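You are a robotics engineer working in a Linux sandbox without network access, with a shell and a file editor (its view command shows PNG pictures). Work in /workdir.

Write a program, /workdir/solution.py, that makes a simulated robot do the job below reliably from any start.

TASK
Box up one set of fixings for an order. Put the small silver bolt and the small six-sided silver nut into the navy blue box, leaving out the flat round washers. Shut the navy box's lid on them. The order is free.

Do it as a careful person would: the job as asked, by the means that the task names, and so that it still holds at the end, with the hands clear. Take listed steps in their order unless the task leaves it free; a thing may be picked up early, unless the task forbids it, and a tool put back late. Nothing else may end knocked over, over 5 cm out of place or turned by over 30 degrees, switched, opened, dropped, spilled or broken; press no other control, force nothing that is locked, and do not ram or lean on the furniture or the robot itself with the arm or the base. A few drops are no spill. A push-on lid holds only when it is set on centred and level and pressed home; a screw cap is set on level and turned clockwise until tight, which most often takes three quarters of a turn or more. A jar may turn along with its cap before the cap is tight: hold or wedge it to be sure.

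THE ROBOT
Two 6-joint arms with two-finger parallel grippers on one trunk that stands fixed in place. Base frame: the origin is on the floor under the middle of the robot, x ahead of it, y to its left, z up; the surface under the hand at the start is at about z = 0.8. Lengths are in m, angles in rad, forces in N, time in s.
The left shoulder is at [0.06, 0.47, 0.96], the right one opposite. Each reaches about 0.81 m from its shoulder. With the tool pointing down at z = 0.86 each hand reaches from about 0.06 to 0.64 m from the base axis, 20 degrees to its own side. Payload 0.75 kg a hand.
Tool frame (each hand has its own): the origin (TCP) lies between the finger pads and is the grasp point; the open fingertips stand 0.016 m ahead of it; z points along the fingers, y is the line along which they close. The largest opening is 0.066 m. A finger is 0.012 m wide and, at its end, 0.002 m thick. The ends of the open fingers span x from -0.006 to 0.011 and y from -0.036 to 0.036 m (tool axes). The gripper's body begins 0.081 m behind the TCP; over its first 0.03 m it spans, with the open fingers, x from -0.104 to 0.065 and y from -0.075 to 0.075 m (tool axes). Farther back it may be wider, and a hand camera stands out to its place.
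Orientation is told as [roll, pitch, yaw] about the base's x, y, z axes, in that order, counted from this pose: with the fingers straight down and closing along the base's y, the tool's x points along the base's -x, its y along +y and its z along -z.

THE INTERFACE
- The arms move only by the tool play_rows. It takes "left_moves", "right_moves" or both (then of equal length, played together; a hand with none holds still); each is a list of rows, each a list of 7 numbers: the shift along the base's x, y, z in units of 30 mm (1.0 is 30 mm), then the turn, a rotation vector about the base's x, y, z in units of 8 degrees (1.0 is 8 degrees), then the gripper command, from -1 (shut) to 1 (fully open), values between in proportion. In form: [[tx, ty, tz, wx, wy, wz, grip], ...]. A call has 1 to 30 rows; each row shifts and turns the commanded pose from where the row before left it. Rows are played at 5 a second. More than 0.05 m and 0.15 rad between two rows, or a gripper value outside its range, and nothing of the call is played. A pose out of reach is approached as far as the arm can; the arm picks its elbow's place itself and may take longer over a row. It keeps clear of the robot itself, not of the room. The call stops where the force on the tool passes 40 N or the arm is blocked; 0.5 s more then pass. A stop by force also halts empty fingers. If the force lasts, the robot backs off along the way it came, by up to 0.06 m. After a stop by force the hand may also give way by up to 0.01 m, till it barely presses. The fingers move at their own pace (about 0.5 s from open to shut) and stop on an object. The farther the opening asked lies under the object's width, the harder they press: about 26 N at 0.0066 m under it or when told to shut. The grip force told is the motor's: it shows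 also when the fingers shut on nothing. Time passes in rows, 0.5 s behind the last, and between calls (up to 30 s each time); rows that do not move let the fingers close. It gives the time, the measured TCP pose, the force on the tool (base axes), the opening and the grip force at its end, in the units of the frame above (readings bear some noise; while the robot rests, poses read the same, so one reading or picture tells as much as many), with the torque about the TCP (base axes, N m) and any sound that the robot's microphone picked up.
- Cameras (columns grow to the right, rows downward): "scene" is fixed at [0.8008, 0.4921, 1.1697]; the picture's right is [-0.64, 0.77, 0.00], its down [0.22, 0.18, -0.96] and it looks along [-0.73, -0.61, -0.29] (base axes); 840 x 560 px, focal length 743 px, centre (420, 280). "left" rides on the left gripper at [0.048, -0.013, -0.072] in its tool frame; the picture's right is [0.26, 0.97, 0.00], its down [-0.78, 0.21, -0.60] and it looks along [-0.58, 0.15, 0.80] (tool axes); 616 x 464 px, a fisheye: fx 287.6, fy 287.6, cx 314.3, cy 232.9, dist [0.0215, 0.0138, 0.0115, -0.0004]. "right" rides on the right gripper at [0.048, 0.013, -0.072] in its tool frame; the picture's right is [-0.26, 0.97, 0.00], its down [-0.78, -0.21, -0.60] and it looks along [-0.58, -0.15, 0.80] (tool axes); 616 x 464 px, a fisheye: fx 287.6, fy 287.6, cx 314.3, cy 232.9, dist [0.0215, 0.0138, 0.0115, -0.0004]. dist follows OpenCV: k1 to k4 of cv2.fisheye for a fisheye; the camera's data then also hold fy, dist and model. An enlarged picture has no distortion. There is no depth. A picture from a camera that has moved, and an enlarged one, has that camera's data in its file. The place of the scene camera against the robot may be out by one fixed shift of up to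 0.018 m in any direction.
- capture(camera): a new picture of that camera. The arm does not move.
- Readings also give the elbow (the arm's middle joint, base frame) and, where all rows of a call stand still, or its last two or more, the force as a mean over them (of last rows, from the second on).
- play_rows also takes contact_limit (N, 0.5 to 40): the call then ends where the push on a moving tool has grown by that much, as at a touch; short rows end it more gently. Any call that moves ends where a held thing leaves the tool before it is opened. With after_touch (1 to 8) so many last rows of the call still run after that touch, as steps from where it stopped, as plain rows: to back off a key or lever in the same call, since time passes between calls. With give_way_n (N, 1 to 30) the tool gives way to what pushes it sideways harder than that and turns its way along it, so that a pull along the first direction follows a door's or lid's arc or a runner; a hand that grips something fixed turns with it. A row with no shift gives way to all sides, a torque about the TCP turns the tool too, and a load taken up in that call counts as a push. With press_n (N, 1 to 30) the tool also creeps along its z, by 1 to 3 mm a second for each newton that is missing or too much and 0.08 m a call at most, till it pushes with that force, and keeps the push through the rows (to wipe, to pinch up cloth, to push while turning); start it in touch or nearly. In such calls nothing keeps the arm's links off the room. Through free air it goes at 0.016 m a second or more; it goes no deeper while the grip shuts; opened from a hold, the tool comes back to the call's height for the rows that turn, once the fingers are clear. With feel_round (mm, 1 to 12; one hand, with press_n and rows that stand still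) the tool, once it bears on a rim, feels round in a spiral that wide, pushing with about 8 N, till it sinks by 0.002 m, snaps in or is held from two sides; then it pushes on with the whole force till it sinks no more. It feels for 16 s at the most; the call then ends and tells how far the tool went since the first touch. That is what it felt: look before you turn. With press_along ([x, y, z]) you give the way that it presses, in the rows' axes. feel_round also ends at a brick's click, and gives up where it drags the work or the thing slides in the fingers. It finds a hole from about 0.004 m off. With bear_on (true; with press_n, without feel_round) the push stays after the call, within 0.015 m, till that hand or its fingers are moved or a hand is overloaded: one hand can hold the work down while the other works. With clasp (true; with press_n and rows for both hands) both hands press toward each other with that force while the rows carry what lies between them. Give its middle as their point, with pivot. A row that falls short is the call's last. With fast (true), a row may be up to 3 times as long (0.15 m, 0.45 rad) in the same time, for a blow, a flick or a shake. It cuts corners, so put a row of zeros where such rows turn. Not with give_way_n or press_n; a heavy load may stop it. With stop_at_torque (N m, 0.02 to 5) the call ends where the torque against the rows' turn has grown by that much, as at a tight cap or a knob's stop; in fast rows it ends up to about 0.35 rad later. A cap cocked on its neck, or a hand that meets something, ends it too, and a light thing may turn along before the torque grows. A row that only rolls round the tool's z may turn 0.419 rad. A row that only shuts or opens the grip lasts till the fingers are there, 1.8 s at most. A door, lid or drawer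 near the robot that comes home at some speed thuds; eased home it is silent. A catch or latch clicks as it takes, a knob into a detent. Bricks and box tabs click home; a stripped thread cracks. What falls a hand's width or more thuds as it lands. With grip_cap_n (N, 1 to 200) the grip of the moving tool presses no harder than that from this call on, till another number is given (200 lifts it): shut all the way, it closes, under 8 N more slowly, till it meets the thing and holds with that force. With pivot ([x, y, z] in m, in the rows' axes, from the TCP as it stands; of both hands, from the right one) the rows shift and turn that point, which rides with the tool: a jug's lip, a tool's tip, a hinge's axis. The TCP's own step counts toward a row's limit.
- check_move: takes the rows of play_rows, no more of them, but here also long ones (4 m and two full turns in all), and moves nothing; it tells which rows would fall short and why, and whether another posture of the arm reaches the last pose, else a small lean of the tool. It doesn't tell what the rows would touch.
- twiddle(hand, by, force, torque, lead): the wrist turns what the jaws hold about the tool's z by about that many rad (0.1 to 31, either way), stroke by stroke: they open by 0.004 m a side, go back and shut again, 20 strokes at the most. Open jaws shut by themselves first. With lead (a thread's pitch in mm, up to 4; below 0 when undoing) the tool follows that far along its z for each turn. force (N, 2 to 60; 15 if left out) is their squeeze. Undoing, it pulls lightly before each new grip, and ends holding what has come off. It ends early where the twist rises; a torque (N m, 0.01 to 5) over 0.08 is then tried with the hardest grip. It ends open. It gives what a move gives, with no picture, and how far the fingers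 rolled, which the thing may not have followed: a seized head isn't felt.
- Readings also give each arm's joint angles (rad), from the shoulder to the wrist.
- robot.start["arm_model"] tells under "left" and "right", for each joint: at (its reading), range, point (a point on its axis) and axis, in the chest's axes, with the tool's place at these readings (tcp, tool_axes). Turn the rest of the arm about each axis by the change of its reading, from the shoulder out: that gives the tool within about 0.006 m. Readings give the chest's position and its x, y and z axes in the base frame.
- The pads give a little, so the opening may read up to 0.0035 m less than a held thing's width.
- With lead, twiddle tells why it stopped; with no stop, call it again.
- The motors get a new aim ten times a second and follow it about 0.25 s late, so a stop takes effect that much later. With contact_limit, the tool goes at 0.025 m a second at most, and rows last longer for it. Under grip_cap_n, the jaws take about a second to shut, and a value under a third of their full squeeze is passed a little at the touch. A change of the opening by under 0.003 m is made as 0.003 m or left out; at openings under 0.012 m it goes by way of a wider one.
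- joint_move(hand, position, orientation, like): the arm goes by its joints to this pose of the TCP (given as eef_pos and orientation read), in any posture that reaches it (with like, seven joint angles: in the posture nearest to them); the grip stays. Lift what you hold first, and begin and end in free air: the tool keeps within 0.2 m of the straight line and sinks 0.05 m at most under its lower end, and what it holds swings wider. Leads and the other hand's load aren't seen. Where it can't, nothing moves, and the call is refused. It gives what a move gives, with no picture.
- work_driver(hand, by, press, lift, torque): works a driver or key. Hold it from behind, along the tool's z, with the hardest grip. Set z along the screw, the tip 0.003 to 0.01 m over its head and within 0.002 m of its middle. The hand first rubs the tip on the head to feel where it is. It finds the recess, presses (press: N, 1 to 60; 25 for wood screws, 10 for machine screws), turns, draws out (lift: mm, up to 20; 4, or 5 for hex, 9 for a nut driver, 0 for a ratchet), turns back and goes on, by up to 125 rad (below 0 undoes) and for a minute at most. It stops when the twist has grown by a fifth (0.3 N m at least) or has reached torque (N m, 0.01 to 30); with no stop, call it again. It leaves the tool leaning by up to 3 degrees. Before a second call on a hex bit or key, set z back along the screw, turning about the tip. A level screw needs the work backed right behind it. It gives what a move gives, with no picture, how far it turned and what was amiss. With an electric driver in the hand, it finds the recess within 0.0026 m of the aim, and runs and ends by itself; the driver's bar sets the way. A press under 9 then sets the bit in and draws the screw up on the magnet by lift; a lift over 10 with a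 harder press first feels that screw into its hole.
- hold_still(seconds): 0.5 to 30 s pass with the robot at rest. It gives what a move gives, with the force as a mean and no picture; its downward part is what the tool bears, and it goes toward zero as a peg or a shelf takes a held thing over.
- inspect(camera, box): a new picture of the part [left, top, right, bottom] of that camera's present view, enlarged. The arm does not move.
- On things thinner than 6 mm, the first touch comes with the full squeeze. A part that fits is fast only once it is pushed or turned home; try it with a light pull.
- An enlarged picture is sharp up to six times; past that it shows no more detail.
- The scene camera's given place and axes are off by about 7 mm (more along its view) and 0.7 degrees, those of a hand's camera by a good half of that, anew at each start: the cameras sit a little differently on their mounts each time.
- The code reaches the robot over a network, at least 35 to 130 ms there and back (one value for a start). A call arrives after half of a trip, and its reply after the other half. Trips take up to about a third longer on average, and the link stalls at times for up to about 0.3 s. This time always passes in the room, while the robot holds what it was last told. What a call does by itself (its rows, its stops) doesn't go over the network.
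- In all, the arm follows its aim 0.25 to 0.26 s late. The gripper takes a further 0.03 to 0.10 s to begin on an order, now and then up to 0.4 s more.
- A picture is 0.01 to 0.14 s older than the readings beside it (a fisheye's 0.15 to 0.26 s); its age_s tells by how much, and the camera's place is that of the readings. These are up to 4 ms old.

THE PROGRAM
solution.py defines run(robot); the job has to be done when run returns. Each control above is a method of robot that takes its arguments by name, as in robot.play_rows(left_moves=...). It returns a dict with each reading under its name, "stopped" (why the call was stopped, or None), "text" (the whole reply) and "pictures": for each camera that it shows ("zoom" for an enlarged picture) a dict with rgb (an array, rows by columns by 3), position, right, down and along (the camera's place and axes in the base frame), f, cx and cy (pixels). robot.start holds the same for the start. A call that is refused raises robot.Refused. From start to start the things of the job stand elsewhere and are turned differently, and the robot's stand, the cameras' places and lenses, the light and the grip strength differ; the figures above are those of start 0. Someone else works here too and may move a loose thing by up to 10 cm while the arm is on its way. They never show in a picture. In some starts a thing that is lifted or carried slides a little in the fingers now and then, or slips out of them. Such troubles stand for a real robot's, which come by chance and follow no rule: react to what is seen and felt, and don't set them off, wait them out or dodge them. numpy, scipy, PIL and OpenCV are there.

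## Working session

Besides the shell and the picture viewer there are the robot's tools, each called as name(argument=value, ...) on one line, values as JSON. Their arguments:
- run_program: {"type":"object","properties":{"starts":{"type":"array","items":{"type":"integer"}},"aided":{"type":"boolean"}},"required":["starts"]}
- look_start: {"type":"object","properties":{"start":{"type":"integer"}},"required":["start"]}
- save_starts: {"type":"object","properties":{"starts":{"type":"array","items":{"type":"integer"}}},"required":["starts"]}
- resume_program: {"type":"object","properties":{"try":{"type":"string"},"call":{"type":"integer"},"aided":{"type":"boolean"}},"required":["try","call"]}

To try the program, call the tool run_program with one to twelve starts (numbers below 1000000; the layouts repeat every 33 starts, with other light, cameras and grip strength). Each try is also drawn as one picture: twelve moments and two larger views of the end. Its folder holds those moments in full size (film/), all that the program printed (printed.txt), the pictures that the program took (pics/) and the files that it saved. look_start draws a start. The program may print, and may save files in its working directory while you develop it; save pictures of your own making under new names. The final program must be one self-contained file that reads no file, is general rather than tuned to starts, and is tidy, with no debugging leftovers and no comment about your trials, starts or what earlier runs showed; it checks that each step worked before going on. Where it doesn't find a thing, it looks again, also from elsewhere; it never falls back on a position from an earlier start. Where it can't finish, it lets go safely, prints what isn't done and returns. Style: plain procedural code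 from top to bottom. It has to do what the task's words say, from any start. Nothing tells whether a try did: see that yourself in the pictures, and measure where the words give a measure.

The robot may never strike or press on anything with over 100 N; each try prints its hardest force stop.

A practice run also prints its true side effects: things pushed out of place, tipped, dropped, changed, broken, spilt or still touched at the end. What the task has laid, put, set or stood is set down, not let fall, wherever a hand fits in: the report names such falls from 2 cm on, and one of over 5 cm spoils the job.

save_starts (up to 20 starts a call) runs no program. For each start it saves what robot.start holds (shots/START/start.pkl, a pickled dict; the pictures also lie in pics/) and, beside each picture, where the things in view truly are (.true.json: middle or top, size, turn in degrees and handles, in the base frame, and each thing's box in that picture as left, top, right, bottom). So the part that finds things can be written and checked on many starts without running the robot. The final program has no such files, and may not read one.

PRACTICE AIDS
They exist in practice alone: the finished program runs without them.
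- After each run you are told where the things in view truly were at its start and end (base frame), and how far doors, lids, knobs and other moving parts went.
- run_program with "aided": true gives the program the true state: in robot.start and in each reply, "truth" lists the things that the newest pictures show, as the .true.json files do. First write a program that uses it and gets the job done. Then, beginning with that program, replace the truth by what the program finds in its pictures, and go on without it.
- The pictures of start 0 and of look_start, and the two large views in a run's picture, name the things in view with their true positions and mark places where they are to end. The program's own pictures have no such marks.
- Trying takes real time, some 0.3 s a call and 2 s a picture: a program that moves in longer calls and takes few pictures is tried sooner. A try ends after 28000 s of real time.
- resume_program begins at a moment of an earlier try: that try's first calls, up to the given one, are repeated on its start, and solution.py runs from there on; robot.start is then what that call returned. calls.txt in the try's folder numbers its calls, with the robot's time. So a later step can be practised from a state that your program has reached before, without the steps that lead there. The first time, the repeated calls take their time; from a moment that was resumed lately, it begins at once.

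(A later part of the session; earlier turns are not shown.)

run_program(starts=[27,28,29,30,31,32])

```text
start 27: the program ran to its end; ended at 283 s after 178 calls; force stops 0; side effects: none; picture: runs/030_start27/film.png
truly, at the start (base frame, m): bolt middle [0.45, 0.09, 0.804], turned -90.0 degrees; navy box top [0.439, -0.066, 0.803], turned -170.0 degrees; nut middle [0.436, 0.132, 0.802], turned 177.0 degrees; navy box lid middle [0.45, -0.128, 0.882], turned to 110.0 degrees (shut 0.0, open 150.0); navy box middle [0.439, -0.066, 0.818], turned -170.0 degrees; cardboard offcut middle [0.575, -0.35, 0.801], turned -80.0 degrees; small zip bag middle [0.692, -0.133, 0.81], its own corners [[0.667, -0.182, 0.81], [0.726, -0.176, 0.811], [0.717, -0.086, 0.81], [0.658, -0.092, 0.809]], 100% lying open; small zip bag middle [0.692, -0.126, 0.807], its own corners [[0.665, -0.174, 0.807], [0.725, -0.17, 0.808], [0.719, -0.081, 0.808], [0.659, -0.085, 0.807]], 100% lying open; small zip bag middle [0.692, -0.119, 0.805], its own corners [[0.659, -0.164, 0.805], [0.719, -0.168, 0.806], [0.725, -0.078, 0.805], [0.665, -0.074, 0.805]], 100% lying open; small zip bag middle [0.692, -0.113, 0.804], its own corners [[0.666, -0.162, 0.803], [0.726, -0.157, 0.803], [0.718, -0.067, 0.804], [0.659, -0.072, 0.804]], 100% lying open; small zip bag middle [0.692, -0.106, 0.802], its own corners [[0.662, -0.153, 0.802], [0.722, -0.153, 0.802], [0.722, -0.063, 0.803], [0.662, -0.063, 0.803]], 100% lying open; uppermost zip bag middle [0.705, -0.119, 0.814], its own corners [[0.679, -0.168, 0.816], [0.739, -0.163, 0.816], [0.731, -0.073, 0.812], [0.671, -0.079, 0.812]], 100% lying open; small zip bag middle [0.705, -0.1, 0.811], its own corners [[0.676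, -0.147, 0.812], [0.736, -0.145, 0.813], [0.734, -0.055, 0.809], [0.674, -0.057, 0.809]], 100% lying open; small zip bag middle [0.705, -0.093, 0.808], its own corners [[0.673, -0.138, 0.808], [0.733, -0.141, 0.808], [0.737, -0.051, 0.807], [0.677, -0.048, 0.807]], 100% lying open; small zip bag middle [0.705, -0.132, 0.804], its own corners [[0.68, -0.182, 0.803], [0.74, -0.175, 0.804], [0.73, -0.086, 0.804], [0.67, -0.093, 0.804]], 100% lying open; small zip bag middle [0.705, -0.087, 0.806], its own corners [[0.675, -0.133, 0.806], [0.735, -0.133, 0.806], [0.735, -0.043, 0.804], [0.676, -0.043, 0.805]], 100% lying open
truly, at the end (base frame, m): bolt middle [0.457, -0.064, 0.809], turned -161.0 degrees; navy box top [0.429, -0.055, 0.803], turned -172.0 degrees; nut middle [0.407, -0.07, 0.806], turned 156.0 degrees; navy box lid middle [0.429, -0.053, 0.837], turned to -0.0 degrees (shut 0.0, open 150.0); parcel scale tare button middle [0.569, -0.525, 0.819], slid to -0.0 (shut 0.0, open 0.002); cardboard offcut middle [0.575, -0.35, 0.801], turned -80.0 degrees; cardboard offcut middle [0.636, -0.352, 0.801], turned 15.0 degrees; parcel scale middle [0.655, -0.47, 0.809], turned -90.0 degrees
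truly, parts that move: navy box lid turns from 0 (shut) to 150 (open) degrees: 110 at the start, -0 to 110 on the way, -0 at the end; parcel scale tare button slides from 0 (shut) to 2 (open) mm: -0 at the start, -0 to -0 on the way, -0 at the end; box side wall B turns from 90 (shut) to 0 (open) degrees: 88 at the start, 88 to 88 on the way, 88 at the end; box front wall turns from 90 (shut) to 0 (open) degrees: 90 at the start, 90 to 90 on the way, 90 at the end; box inner wall turns from 180 (shut) to 0 (open) degrees: 180 at the start, 180 to 180 on the way, 180 at the end; box long tuck flap B turns from 90 (shut) to 0 (open) degrees: 90 at the start, 90 to 90 on the way, 90 at the end; second blank lid flap A turns from 90 (shut) to 0 (open) degrees: 0 at the start, 0 to 0 on the way, 0 at the end; third blank lid flap A turns from 90 (shut) to 0 (open) degrees: 0 at the start, 0 to 0 on the way, 0 at the end
The bolt and the nut are in the navy box, and its lid is shut.

start 28: the program ran to its end; ended at 229 s after 153 calls; force stops 0; side effects: none; picture: runs/030_start28/film.png
truly, at the start (base frame, m): bolt middle [0.4, 0.14, 0.804], turned -90.0 degrees; navy box top [0.335, 0.004, 0.803], turned -8.0 degrees; nut middle [0.269, 0.189, 0.802], turned -39.0 degrees; navy box lid middle [0.343, 0.066, 0.882], turned to 110.0 degrees (shut 0.0, open 150.0); navy box middle [0.335, 0.004, 0.818], turned -8.0 degrees; cardboard offcut middle [0.525, -0.3, 0.801], turned -80.0 degrees; small zip bag middle [0.642, -0.083, 0.81], its own corners [[0.617, -0.132, 0.81], [0.676, -0.126, 0.811], [0.667, -0.036, 0.81], [0.608, -0.042, 0.809]], 100% lying open; small zip bag middle [0.642, -0.076, 0.807], its own corners [[0.615, -0.125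, 0.807], [0.675, -0.12, 0.808], [0.669, -0.031, 0.808], [0.609, -0.035, 0.807]], 100% lying open; small zip bag middle [0.642, -0.069, 0.805], its own corners [[0.609, -0.114, 0.805], [0.669, -0.118, 0.806], [0.675, -0.028, 0.805], [0.615, -0.024, 0.805]], 100% lying open; small zip bag middle [0.642, -0.063, 0.804], its own corners [[0.616, -0.112, 0.803], [0.675, -0.107, 0.803], [0.668, -0.017, 0.804], [0.609, -0.022, 0.804]], 100% lying open; box long tuck flap B middle [0.62, 0.267, 0.83], turned to 90.0 degrees (shut 90.0, open 0.0); small zip bag middle [0.642, -0.056, 0.802], its own corners [[0.612, -0.103, 0.802], [0.672, -0.103, 0.802], [0.672, -0.013, 0.803], [0.612, -0.013, 0.803]], 100% lying open; second blank lid flap A middle [0.548, 0.539, 0.963], turned to 0.0 degrees (shut 90.0, open 0.0); washer middle [0.593, 0.297, 0.801], turned -90.0 degrees; uppermost zip bag middle [0.655, -0.069, 0.814], its own corners [[0.629, -0.118, 0.816], [0.689, -0.113, 0.816], [0.681, -0.024, 0.812], [0.621, -0.029, 0.812]], 100% lying open; top blank lid flap A middle [0.549, 0.543, 0.967], turned to 3.0 degrees (shut 90.0, open 0.0)
truly, at the end (base frame, m): bolt middle [0.371, -0.001, 0.809], turned 54.0 degrees; navy box top [0.335, 0.002, 0.803], turned -8.0 degrees; nut middle [0.308, 0.006, 0.806], turned -76.0 degrees; navy box lid middle [0.335, 0.0, 0.837], turned to -0.0 degrees (shut 0.0, open 150.0); parcel scale tare button middle [0.519, -0.475, 0.819], slid to -0.0 (shut 0.0, open 0.002); cardboard offcut middle [0.525, -0.3, 0.801], turned -80.0 degrees; packing slip middle [0.535, -0.595, 0.8], turned -87.0 degrees; parcel scale middle [0.605, -0.42, 0.809], turned -90.0 degrees; box front wall middle [0.619, 0.334, 0.829], turned to 90.0 degrees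 (shut 90.0, open 0.0); cardboard offcut middle [0.585, -0.302, 0.801], turned 15.0 degrees; washer middle [0.593, 0.297, 0.801], turned -90.0 degrees; box inner wall middle [0.626, 0.333, 0.83], turned to 180.0 degrees (shut 180.0, open 0.0); box long tuck flap B middle [0.62, 0.267, 0.83], turned to 90.0 degrees (shut 90.0, open 0.0)
truly, parts that move: navy box lid turns from 0 (shut) to 150 (open) degrees: 110 at the start, -0 to 110 on the way, -0 at the end; box long tuck flap B turns from 90 (shut) to 0 (open) degrees: 90 at the start, 90 to 90 on the way, 90 at the end; second blank lid flap A turns from 90 (shut) to 0 (open) degrees: 0 at the start, 0 to 0 on the way, 0 at the end; top blank lid flap A turns from 90 (shut) to 0 (open) degrees: 3 at the start, 3 to 3 on the way, 3 at the end; box side wall B turns from 90 (shut) to 0 (open) degrees: 88 at the start, 88 to 88 on the way, 88 at the end; box front wall turns from 90 (shut) to 0 (open) degrees: 90 at the start, 90 to 90 on the way, 90 at the end; box inner wall turns from 180 (shut) to 0 (open) degrees: 180 at the start, 180 to 180 on the way, 180 at the end; box back wall turns from 90 (shut) to 57 (open) degrees: 57 at the start, 57 to 57 on the way, 57 at the end
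The bolt and the nut are in the navy box, and its lid is shut.

start 29: the program ran to its end; ended at 283 s after 181 calls; force stops 1, the hardest at 40 N; side effects: none; picture: runs/030_start29/film.png
truly, at the start (base frame, m): bolt middle [0.4, 0.09, 0.804], turned -90.0 degrees; navy box top [0.379, -0.095, 0.803], turned -102.0 degrees; nut middle [0.401, 0.157, 0.802], turned 104.0 degrees; navy box lid middle [0.44, -0.108, 0.882], turned to 110.0 degrees (shut 0.0, open 150.0); navy box middle [0.379, -0.095, 0.818], turned -102.0 degrees; washer middle [0.593, 0.247, 0.801], turned -90.0 degrees; box front wall middle [0.619, 0.284, 0.829], turned to 90.0 degrees (shut 90.0, open 0.0); box inner wall middle [0.626, 0.284, 0.83], turned to 180.0 degrees (shut 180.0, open 0.0); box side wall B middle [0.663, 0.168, 0.826], turned to 88.0 degrees (shut 90.0, open 0.0); second blank lid flap A middle [0.547, 0.489, 0.963], turned to 0.0 degrees (shut 90.0, open 0.0); third blank lid flap A middle [0.549, 0.488, 0.959], turned to 0.0 degrees (shut 90.0, open 0.0); top blank lid flap A middle [0.549, 0.493, 0.967], turned to 3.0 degrees (shut 90.0, open 0.0); cardboard offcut middle [0.525, -0.35, 0.801], turned -80.0 degrees
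truly, at the end (base frame, m): bolt middle [0.385, -0.064, 0.809], turned -102.0 degrees; navy box top [0.375, -0.089, 0.803], turned -102.0 degrees; nut middle [0.37, -0.114, 0.806], turned 80.0 degrees; navy box lid middle [0.373, -0.089, 0.837], turned to -0.0 degrees (shut 0.0, open 150.0); parcel scale tare button middle [0.519, -0.525, 0.819], slid to -0.0 (shut 0.0, open 0.002); cardboard offcut middle [0.525, -0.35, 0.801], turned -80.0 degrees; cardboard offcut middle [0.586, -0.352, 0.801], turned 15.0 degrees; parcel scale middle [0.605, -0.47, 0.809], turned -90.0 degrees; packing slip middle [0.535, -0.645, 0.8], turned -87.0 degrees; navy box middle [0.375, -0.089, 0.818], turned -102.0 degrees; box front wall middle [0.619, 0.284, 0.829], turned to 90.0 degrees (shut 90.0, open 0.0); box inner wall middle [0.626, 0.284, 0.83], turned to 180.0 degrees (shut 180.0, open 0.0); washer middle [0.593, 0.247, 0.801], turned -90.0 degrees; box long tuck flap B middle [0.62, 0.217, 0.83], turned to 90.0 degrees (shut 90.0, open 0.0)
truly, parts that move: navy box lid turns from 0 (shut) to 150 (open) degrees: 110 at the start, -0 to 110 on the way, -0 at the end; box front wall turns from 90 (shut) to 0 (open) degrees: 90 at the start, 90 to 90 on the way, 90 at the end; box inner wall turns from 180 (shut) to 0 (open) degrees: 180 at the start, 180 to 180 on the way, 180 at the end; box side wall B turns from 90 (shut) to 0 (open) degrees: 88 at the start, 88 to 88 on the way, 88 at the end; second blank lid flap A turns from 90 (shut) to 0 (open) degrees: 0 at the start, 0 to 0 on the way, 0 at the end; third blank lid flap A turns from 90 (shut) to 0 (open) degrees: 0 at the start, 0 to 0 on the way, 0 at the end; top blank lid flap A turns from 90 (shut)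 to 0 (open) degrees: 3 at the start, 3 to 3 on the way, 3 at the end; box lid flap B turns from 90 (shut) to 0 (open) degrees: 47 at the start, 47 to 47 on the way, 47 at the end
A move fell short: stopped in row 2 (left hand): the force on the tool passed its limit at 40 N (the readings are from after the stop); the commanded pose is now the measured one
The bolt and the nut are in the navy box, and its lid is shut.

start 30: the program ran to its end; ended at 254 s after 161 calls; force stops 0; side effects: none; picture: runs/030_start30/film.png
truly, at the start (base frame, m): bolt middle [0.45, 0.09, 0.804], turned -90.0 degrees; navy box top [0.369, -0.077, 0.803], turned -86.0 degrees; nut middle [0.386, 0.065, 0.802], turned -63.0 degrees; navy box lid middle [0.431, -0.073, 0.882], turned to 110.0 degrees (shut 0.0, open 150.0); navy box middle [0.369, -0.077, 0.818], turned -86.0 degrees; cardboard offcut middle [0.575, -0.35, 0.801], turned -80.0 degrees; cardboard offcut middle [0.636, -0.352, 0.801], turned 15.0 degrees; small zip bag middle [0.692, -0.133, 0.81], its own corners [[0.667, -0.182, 0.81], [0.726, -0.176, 0.811], [0.717, -0.086, 0.81], [0.658, -0.092, 0.809]], 100% lying open; washer middle [0.643, 0.247, 0.801], turned -90.0 degrees; small zip bag middle [0.692, -0.126, 0.807], its own corners [[0.665, -0.174, 0.807], [0.725, -0.17, 0.808], [0.719, -0.081, 0.808], [0.659, -0.085, 0.807]], 100% lying open; small zip bag middle [0.692, -0.119, 0.805], its own corners [[0.659, -0.164, 0.805], [0.719, -0.168, 0.806], [0.725, -0.078, 0.805], [0.665, -0.074, 0.805]], 100% lying open; small zip bag middle [0.692, -0.113, 0.804], its own corners [[0.666, -0.162, 0.803], [0.726, -0.157, 0.803], [0.718, -0.067, 0.804], [0.659, -0.072, 0.804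]], 100% lying open; small zip bag middle [0.692, -0.106, 0.802], its own corners [[0.662, -0.153, 0.802], [0.722, -0.153, 0.802], [0.722, -0.063, 0.803], [0.662, -0.063, 0.803]], 100% lying open; uppermost zip bag middle [0.705, -0.119, 0.814], its own corners [[0.679, -0.168, 0.816], [0.739, -0.163, 0.816], [0.731, -0.073, 0.812], [0.671, -0.079, 0.812]], 100% lying open; small zip bag middle [0.705, -0.132, 0.804], its own corners [[0.68, -0.182, 0.803], [0.74, -0.175, 0.804], [0.73, -0.086, 0.804], [0.67, -0.093, 0.804]], 100% lying open; small zip bag middle [0.705, -0.1, 0.811], its own corners [[0.676, -0.147, 0.812], [0.736, -0.145, 0.813], [0.734, -0.055, 0.809], [0.674, -0.057, 0.809]], 100% lying open
truly, at the end (base frame, m): bolt middle [0.379, -0.111, 0.809], turned 36.0 degrees; navy box top [0.366, -0.079, 0.803], turned -86.0 degrees; nut middle [0.365, -0.054, 0.806], turned -61.0 degrees; navy box lid middle [0.364, -0.079, 0.837], turned to -0.0 degrees (shut 0.0, open 150.0); parcel scale tare button middle [0.569, -0.525, 0.819], slid to -0.0 (shut 0.0, open 0.002); cardboard offcut middle [0.575, -0.35, 0.801], turned -80.0 degrees; navy box middle [0.366, -0.079, 0.818], turned -86.0 degrees; cardboard offcut middle [0.636, -0.352, 0.801], turned 15.0 degrees; parcel scale middle [0.655, -0.47, 0.809], turned -90.0 degrees
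truly, parts that move: navy box lid turns from 0 (shut) to 150 (open) degrees: 110 at the start, -0 to 110 on the way, -0 at the end; box front wall turns from 90 (shut) to 0 (open) degrees: 90 at the start, 90 to 90 on the way, 90 at the end; box inner wall turns from 180 (shut) to 0 (open) degrees: 180 at the start, 180 to 180 on the way, 180 at the end; second blank lid flap A turns from 90 (shut) to 0 (open) degrees: 0 at the start, 0 to 0 on the way, 0 at the end; box side wall B turns from 90 (shut) to 0 (open) degrees: 88 at the start, 88 to 88 on the way, 88 at the end; top blank lid flap A turns from 90 (shut) to 0 (open) degrees: 3 at the start, 3 to 3 on the way, 3 at the end; parcel scale tare button slides from 0 (shut) to 2 (open) mm: -0 at the start, -0 to -0 on the way, -0 at the end; box short tuck flap B turns from 90 (shut) to 0 (open) degrees: -3 at the start, -3 to -3 on the way, -3 at the end
The bolt and the nut are in the navy box, and its lid is shut.

start 31: the program ran to its end; ended at 263 s after 165 calls; force stops 0; side effects: none; picture: runs/030_start31/film.png
truly, at the start (base frame, m): bolt middle [0.4, 0.09, 0.804], turned -90.0 degrees; navy box top [0.314, -0.133, 0.803], turned 127.0 degrees; nut middle [0.435, 0.063, 0.802], turned 176.0 degrees; navy box lid middle [0.264, -0.17, 0.882], turned to 110.0 degrees (shut 0.0, open 150.0); cardboard offcut middle [0.525, -0.35, 0.801], turned -80.0 degrees; navy box middle [0.314, -0.133, 0.818], turned 127.0 degrees; cardboard offcut middle [0.586, -0.352, 0.801], turned 15.0 degrees; box long tuck flap B middle [0.62, 0.217, 0.83], turned to 90.0 degrees (shut 90.0, open 0.0); parcel scale tare button middle [0.519, -0.525, 0.819], slid to -0.0 (shut 0.0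, open 0.002); washer middle [0.593, 0.247, 0.801], turned -90.0 degrees; parcel scale middle [0.605, -0.47, 0.809], turned -90.0 degrees; box side wall B middle [0.663, 0.168, 0.826], turned to 88.0 degrees (shut 90.0, open 0.0); box front wall middle [0.619, 0.284, 0.829], turned to 90.0 degrees (shut 90.0, open 0.0); box inner wall middle [0.626, 0.284, 0.83], turned to 180.0 degrees (shut 180.0, open 0.0); small zip bag middle [0.642, -0.133, 0.81], its own corners [[0.617, -0.182, 0.81], [0.676, -0.176, 0.811], [0.667, -0.086, 0.81], [0.608, -0.092, 0.809]], 100% lying open; small zip bag middle [0.642, -0.126, 0.807], its own corners [[0.615, -0.174, 0.807], [0.675, -0.17, 0.808], [0.669, -0.081, 0.808], [0.609, -0.085, 0.807]], 100% lying open
truly, at the end (base frame, m): bolt middle [0.306, -0.105, 0.809], turned -48.0 degrees; navy box top [0.314, -0.133, 0.803], turned 127.0 degrees; nut middle [0.328, -0.152, 0.806], turned 152.0 degrees; navy box lid middle [0.316, -0.131, 0.837], turned to -0.0 degrees (shut 0.0, open 150.0); parcel scale tare button middle [0.519, -0.525, 0.819], slid to -0.0 (shut 0.0, open 0.002); cardboard offcut middle [0.525, -0.35, 0.801], turned -80.0 degrees; navy box middle [0.314, -0.133, 0.818], turned 127.0 degrees; cardboard offcut middle [0.586, -0.352, 0.801], turned 15.0 degrees; parcel scale middle [0.605, -0.47, 0.809], turned -90.0 degrees; box front wall middle [0.619, 0.284, 0.829], turned to 90.0 degrees (shut 90.0, open 0.0); packing slip middle [0.535, -0.645, 0.8], turned -87.0 degrees; box inner wall middle [0.626, 0.284, 0.83], turned to 180.0 degrees (shut 180.0, open 0.0); washer middle [0.593, 0.247, 0.801], turned -90.0 degrees; box long tuck flap B middle [0.62, 0.217, 0.83], turned to 90.0 degrees (shut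 90.0, open 0.0)
truly, parts that move: navy box lid turns from 0 (shut) to 150 (open) degrees: 110 at the start, -0 to 110 on the way, -0 at the end; box long tuck flap B turns from 90 (shut) to 0 (open) degrees: 90 at the start, 90 to 90 on the way, 90 at the end; parcel scale tare button slides from 0 (shut) to 2 (open) mm: -0 at the start, -0 to -0 on the way, -0 at the end; box side wall B turns from 90 (shut) to 0 (open) degrees: 88 at the start, 88 to 88 on the way, 88 at the end; box front wall turns from 90 (shut) to 0 (open) degrees: 90 at the start, 90 to 90 on the way, 90 at the end; box inner wall turns from 180 (shut) to 0 (open) degrees: 180 at the start, 180 to 180 on the way, 180 at the end; box lid flap B turns from 90 (shut) to 0 (open) degrees: 47 at the start, 47 to 47 on the way, 47 at the end; second blank lid flap A turns from 90 (shut) to 0 (open) degrees: 0 at the start, 0 to 0 on the way, 0 at the end
The bolt and the nut are in the navy box, and its lid is shut.

start 32: the program ran to its end; ended at 260 s after 154 calls; force stops 0; side effects: none; picture: runs/030_start32/film.png
truly, at the start (base frame, m): bolt middle [0.4, 0.09, 0.804], turned -90.0 degrees; navy box top [0.416, -0.013, 0.803], turned -81.0 degrees; nut middle [0.33, 0.159, 0.802], turned -31.0 degrees; navy box lid middle [0.478, -0.003, 0.882], turned to 110.0 degrees (shut 0.0, open 150.0); navy box middle [0.416, -0.013, 0.818], turned -81.0 degrees; washer middle [0.593, 0.247, 0.801], turned -90.0 degrees; small zip bag middle [0.642, -0.133, 0.81], its own corners [[0.617, -0.182, 0.81], [0.676, -0.176, 0.811], [0.667, -0.086, 0.81], [0.608, -0.092, 0.809]], 100% lying open; small zip bag middle [0.642, -0.126, 0.807], its own corners [[0.615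, -0.174, 0.807], [0.675, -0.17, 0.808], [0.669, -0.081, 0.808], [0.609, -0.085, 0.807]], 100% lying open; small zip bag middle [0.642, -0.119, 0.805], its own corners [[0.609, -0.164, 0.805], [0.669, -0.168, 0.806], [0.675, -0.078, 0.805], [0.615, -0.074, 0.805]], 100% lying open; small zip bag middle [0.642, -0.113, 0.804], its own corners [[0.616, -0.162, 0.803], [0.676, -0.157, 0.803], [0.668, -0.067, 0.804], [0.609, -0.072, 0.804]], 100% lying open; box front wall middle [0.619, 0.284, 0.829], turned to 90.0 degrees (shut 90.0, open 0.0); small zip bag middle [0.642, -0.106, 0.802], its own corners [[0.612, -0.153, 0.802], [0.672, -0.153, 0.802], [0.672, -0.063, 0.803], [0.612, -0.063, 0.803]], 100% lying open; cardboard offcut middle [0.525, -0.35, 0.801], turned -80.0 degrees; uppermost zip bag middle [0.655, -0.119, 0.814], its own corners [[0.629, -0.168, 0.816], [0.689, -0.163, 0.816], [0.681, -0.073, 0.812], [0.621, -0.079, 0.812]], 100% lying open; box inner wall middle [0.626, 0.284, 0.83], turned to 180.0 degrees (shut 180.0, open 0.0); small zip bag middle [0.655, -0.1, 0.811], its own corners [[0.626, -0.147, 0.812], [0.686, -0.145, 0.813], [0.684, -0.055, 0.809], [0.624, -0.057, 0.809]], 100% lying open
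truly, at the end (base frame, m): bolt middle [0.397, 0.008, 0.809], turned 104.0 degrees; navy box top [0.415, -0.012, 0.803], turned -81.0 degrees; nut middle [0.424, 0.017, 0.806], turned -9.0 degrees; navy box lid middle [0.413, -0.012, 0.837], turned to -0.0 degrees (shut 0.0, open 150.0); parcel scale tare button middle [0.519, -0.525, 0.819], slid to -0.0 (shut 0.0, open 0.002); cardboard offcut middle [0.525, -0.35, 0.801], turned -80.0 degrees; cardboard offcut middle [0.586, -0.352, 0.801], turned 15.0 degrees; parcel scale middle [0.605, -0.47, 0.809], turned -90.0 degrees; box front wall middle [0.619, 0.284, 0.829], turned to 90.0 degrees (shut 90.0, open 0.0); box inner wall middle [0.626, 0.284, 0.83], turned to 180.0 degrees (shut 180.0, open 0.0); packing slip middle [0.535, -0.645, 0.8], turned -87.0 degrees; washer middle [0.593, 0.247, 0.801], turned -90.0 degrees; box long tuck flap B middle [0.62, 0.217, 0.83], turned to 90.0 degrees (shut 90.0, open 0.0); box side wall A middle [0.674, 0.395, 0.826], turned to 89.0 degrees (shut 90.0, open 0.0)
truly, parts that move: navy box lid turns from 0 (shut) to 150 (open) degrees: 110 at the start, -0 to 110 on the way, -0 at the end; box front wall turns from 90 (shut) to 0 (open) degrees: 90 at the start, 90 to 90 on the way, 90 at the end; box inner wall turns from 180 (shut) to 0 (open) degrees: 180 at the start, 180 to 180 on the way, 180 at the end; box side wall B turns from 90 (shut) to 0 (open) degrees: 88 at the start, 88 to 88 on the way, 88 at the end; box lid flap B turns from 90 (shut) to 0 (open) degrees: 47 at the start, 47 to 47 on the way, 47 at the end; box long tuck flap B turns from 90 (shut) to 0 (open) degrees: 90 at the start, 90 to 90 on the way, 90 at the end; second blank lid flap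 A turns from 90 (shut) to 0 (open) degrees: 0 at the start, 0 to 0 on the way, 0 at the end; third blank lid flap A turns from 90 (shut) to 0 (open) degrees: 0 at the start, 0 to 0 on the way, 0 at the end
The bolt and the nut are in the navy box, and its lid is shut.
```

```bash
cd /workdir; python3 - <<'EOF'
import numpy as np,cv2,glob
E={203:((.393,-.109),(.398,-.057),(.393,-.081),-82,(.394,-.08)),210:((.386,-.067),(.371,-.12),(.372,-.093),70,(.374,-.091)),
20:((.294,-.145),(.322,-.236),(.311,-.172),-72,(.312,-.17)),21:((.353,-.057),(.31,-.029),(.33,-.046),-43,(.331,-.046)),22:((.306,-.053),(.343,-.091),(.331,-.066),-54,(.331,-.066)),
23:((.298,-.066),(.308,-.113),(.302,-.09),-61,(.303,-.088)),24:((.337,-.091),(.377,-.116),(.358,-.1),-64,(.357,-.101)),25:((.412,.002),(.417,-.054),(.409,-.025),92,(.411,-.023)),
26:((.282,-.171),(.328,-.143),(.304,-.157),-138,(.305,-.156)),27:((.457,-.064),(.407,-.07),(.429,-.055),-172,(.439,-.066)),28:((.371,-.001),(.308,.006),(.335,.002),-8,(.335,.004)),
29:((.385,-.064),(.37,-.114),(.375,-.089),-102,(.379,-.095)),30:((.379,-.111),(.365,-.054),(.366,-.079),-86,(.369,-.077)),31:((.306,-.105),(.328,-.152),(.314,-.133),127,(.314,-.133)),32:((.397,.008),(.424,.017),(.415,-.012),-81,(.416,-.013))}
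ims=[]
for s,(b,n,c,y,c0) in E.items():
    a=np.radians(y); R=np.array([[np.cos(a),-np.sin(a)],[np.sin(a),np.cos(a)]])
    o=(np.array([b,n])-c)@R
    print(s,(o*1000).round().tolist(),'inside' if (abs(o)<[.071,.042]).all() else 'OUT','box moved %.0f'%(np.hypot(*np.subtract(c,c0))*1000))
    f=glob.glob(f'runs/0[23][034]_start{s}/film.png')[-1]; im=cv2.imread(f)[400:600,970:1270].copy(); cv2.putText(im,str(s),(230,20),0,0.6,(0,255,0),2); ims.append(im)
cv2.imwrite('/tmp/o.png',np.vstack([np.hstack(ims[i:i+5]) for i in range(0,15,5)]))
EOF
ls runs/030_start29 runs/030_start29/film; grep -v "play_rows$\|capture$\|inspect$" runs/030_start29/calls.txt
```

```text
203 [[28.0, -4.0], [-23.0, 8.0]] inside box moved 1
210 [[29.0, -4.0], [-26.0, -8.0]] inside box moved 3
20 [[-31.0, -8.0], [64.0, -9.0]] inside box moved 2
21 [[24.0, 8.0], [-26.0, -1.0]] inside box moved 1
22 [[-25.0, -13.0], [27.0, -5.0]] inside box moved 0
23 [[-23.0, 8.0], [23.0, -6.0]] inside box moved 2
24 [[-17.0, -15.0], [23.0, 10.0]] inside box moved 1
25 [[27.0, -4.0], [-29.0, -7.0]] inside box moved 3
26 [[26.0, -4.0], [-27.0, 6.0]] inside box moved 1
27 [[-26.0, 13.0], [24.0, 12.0]] inside box moved 15
28 [[36.0, 2.0], [-27.0, 0.0]] inside box moved 2
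29 [[-27.0, 5.0], [25.0, 0.0]] inside box moved 7
30 [[33.0, 11.0], [-25.0, 1.0]] inside box moved 4
31 [[27.0, -10.0], [-24.0, 0.0]] inside box moved 0
32 [[-23.0, -15.0], [-27.0, 13.0]] inside box moved 1
runs/030_start29:
calls.txt
film
film.png
pics
printed.txt
solution.py

runs/030_start29/film:
00_0s.png
01_20s.png
02_56s.png
03_73s.png
04_92s.png
05_113s.png
06_129s.png
07_153s.png
08_180s.png
09_214s.png
10_254s.png
11_283s.png
```

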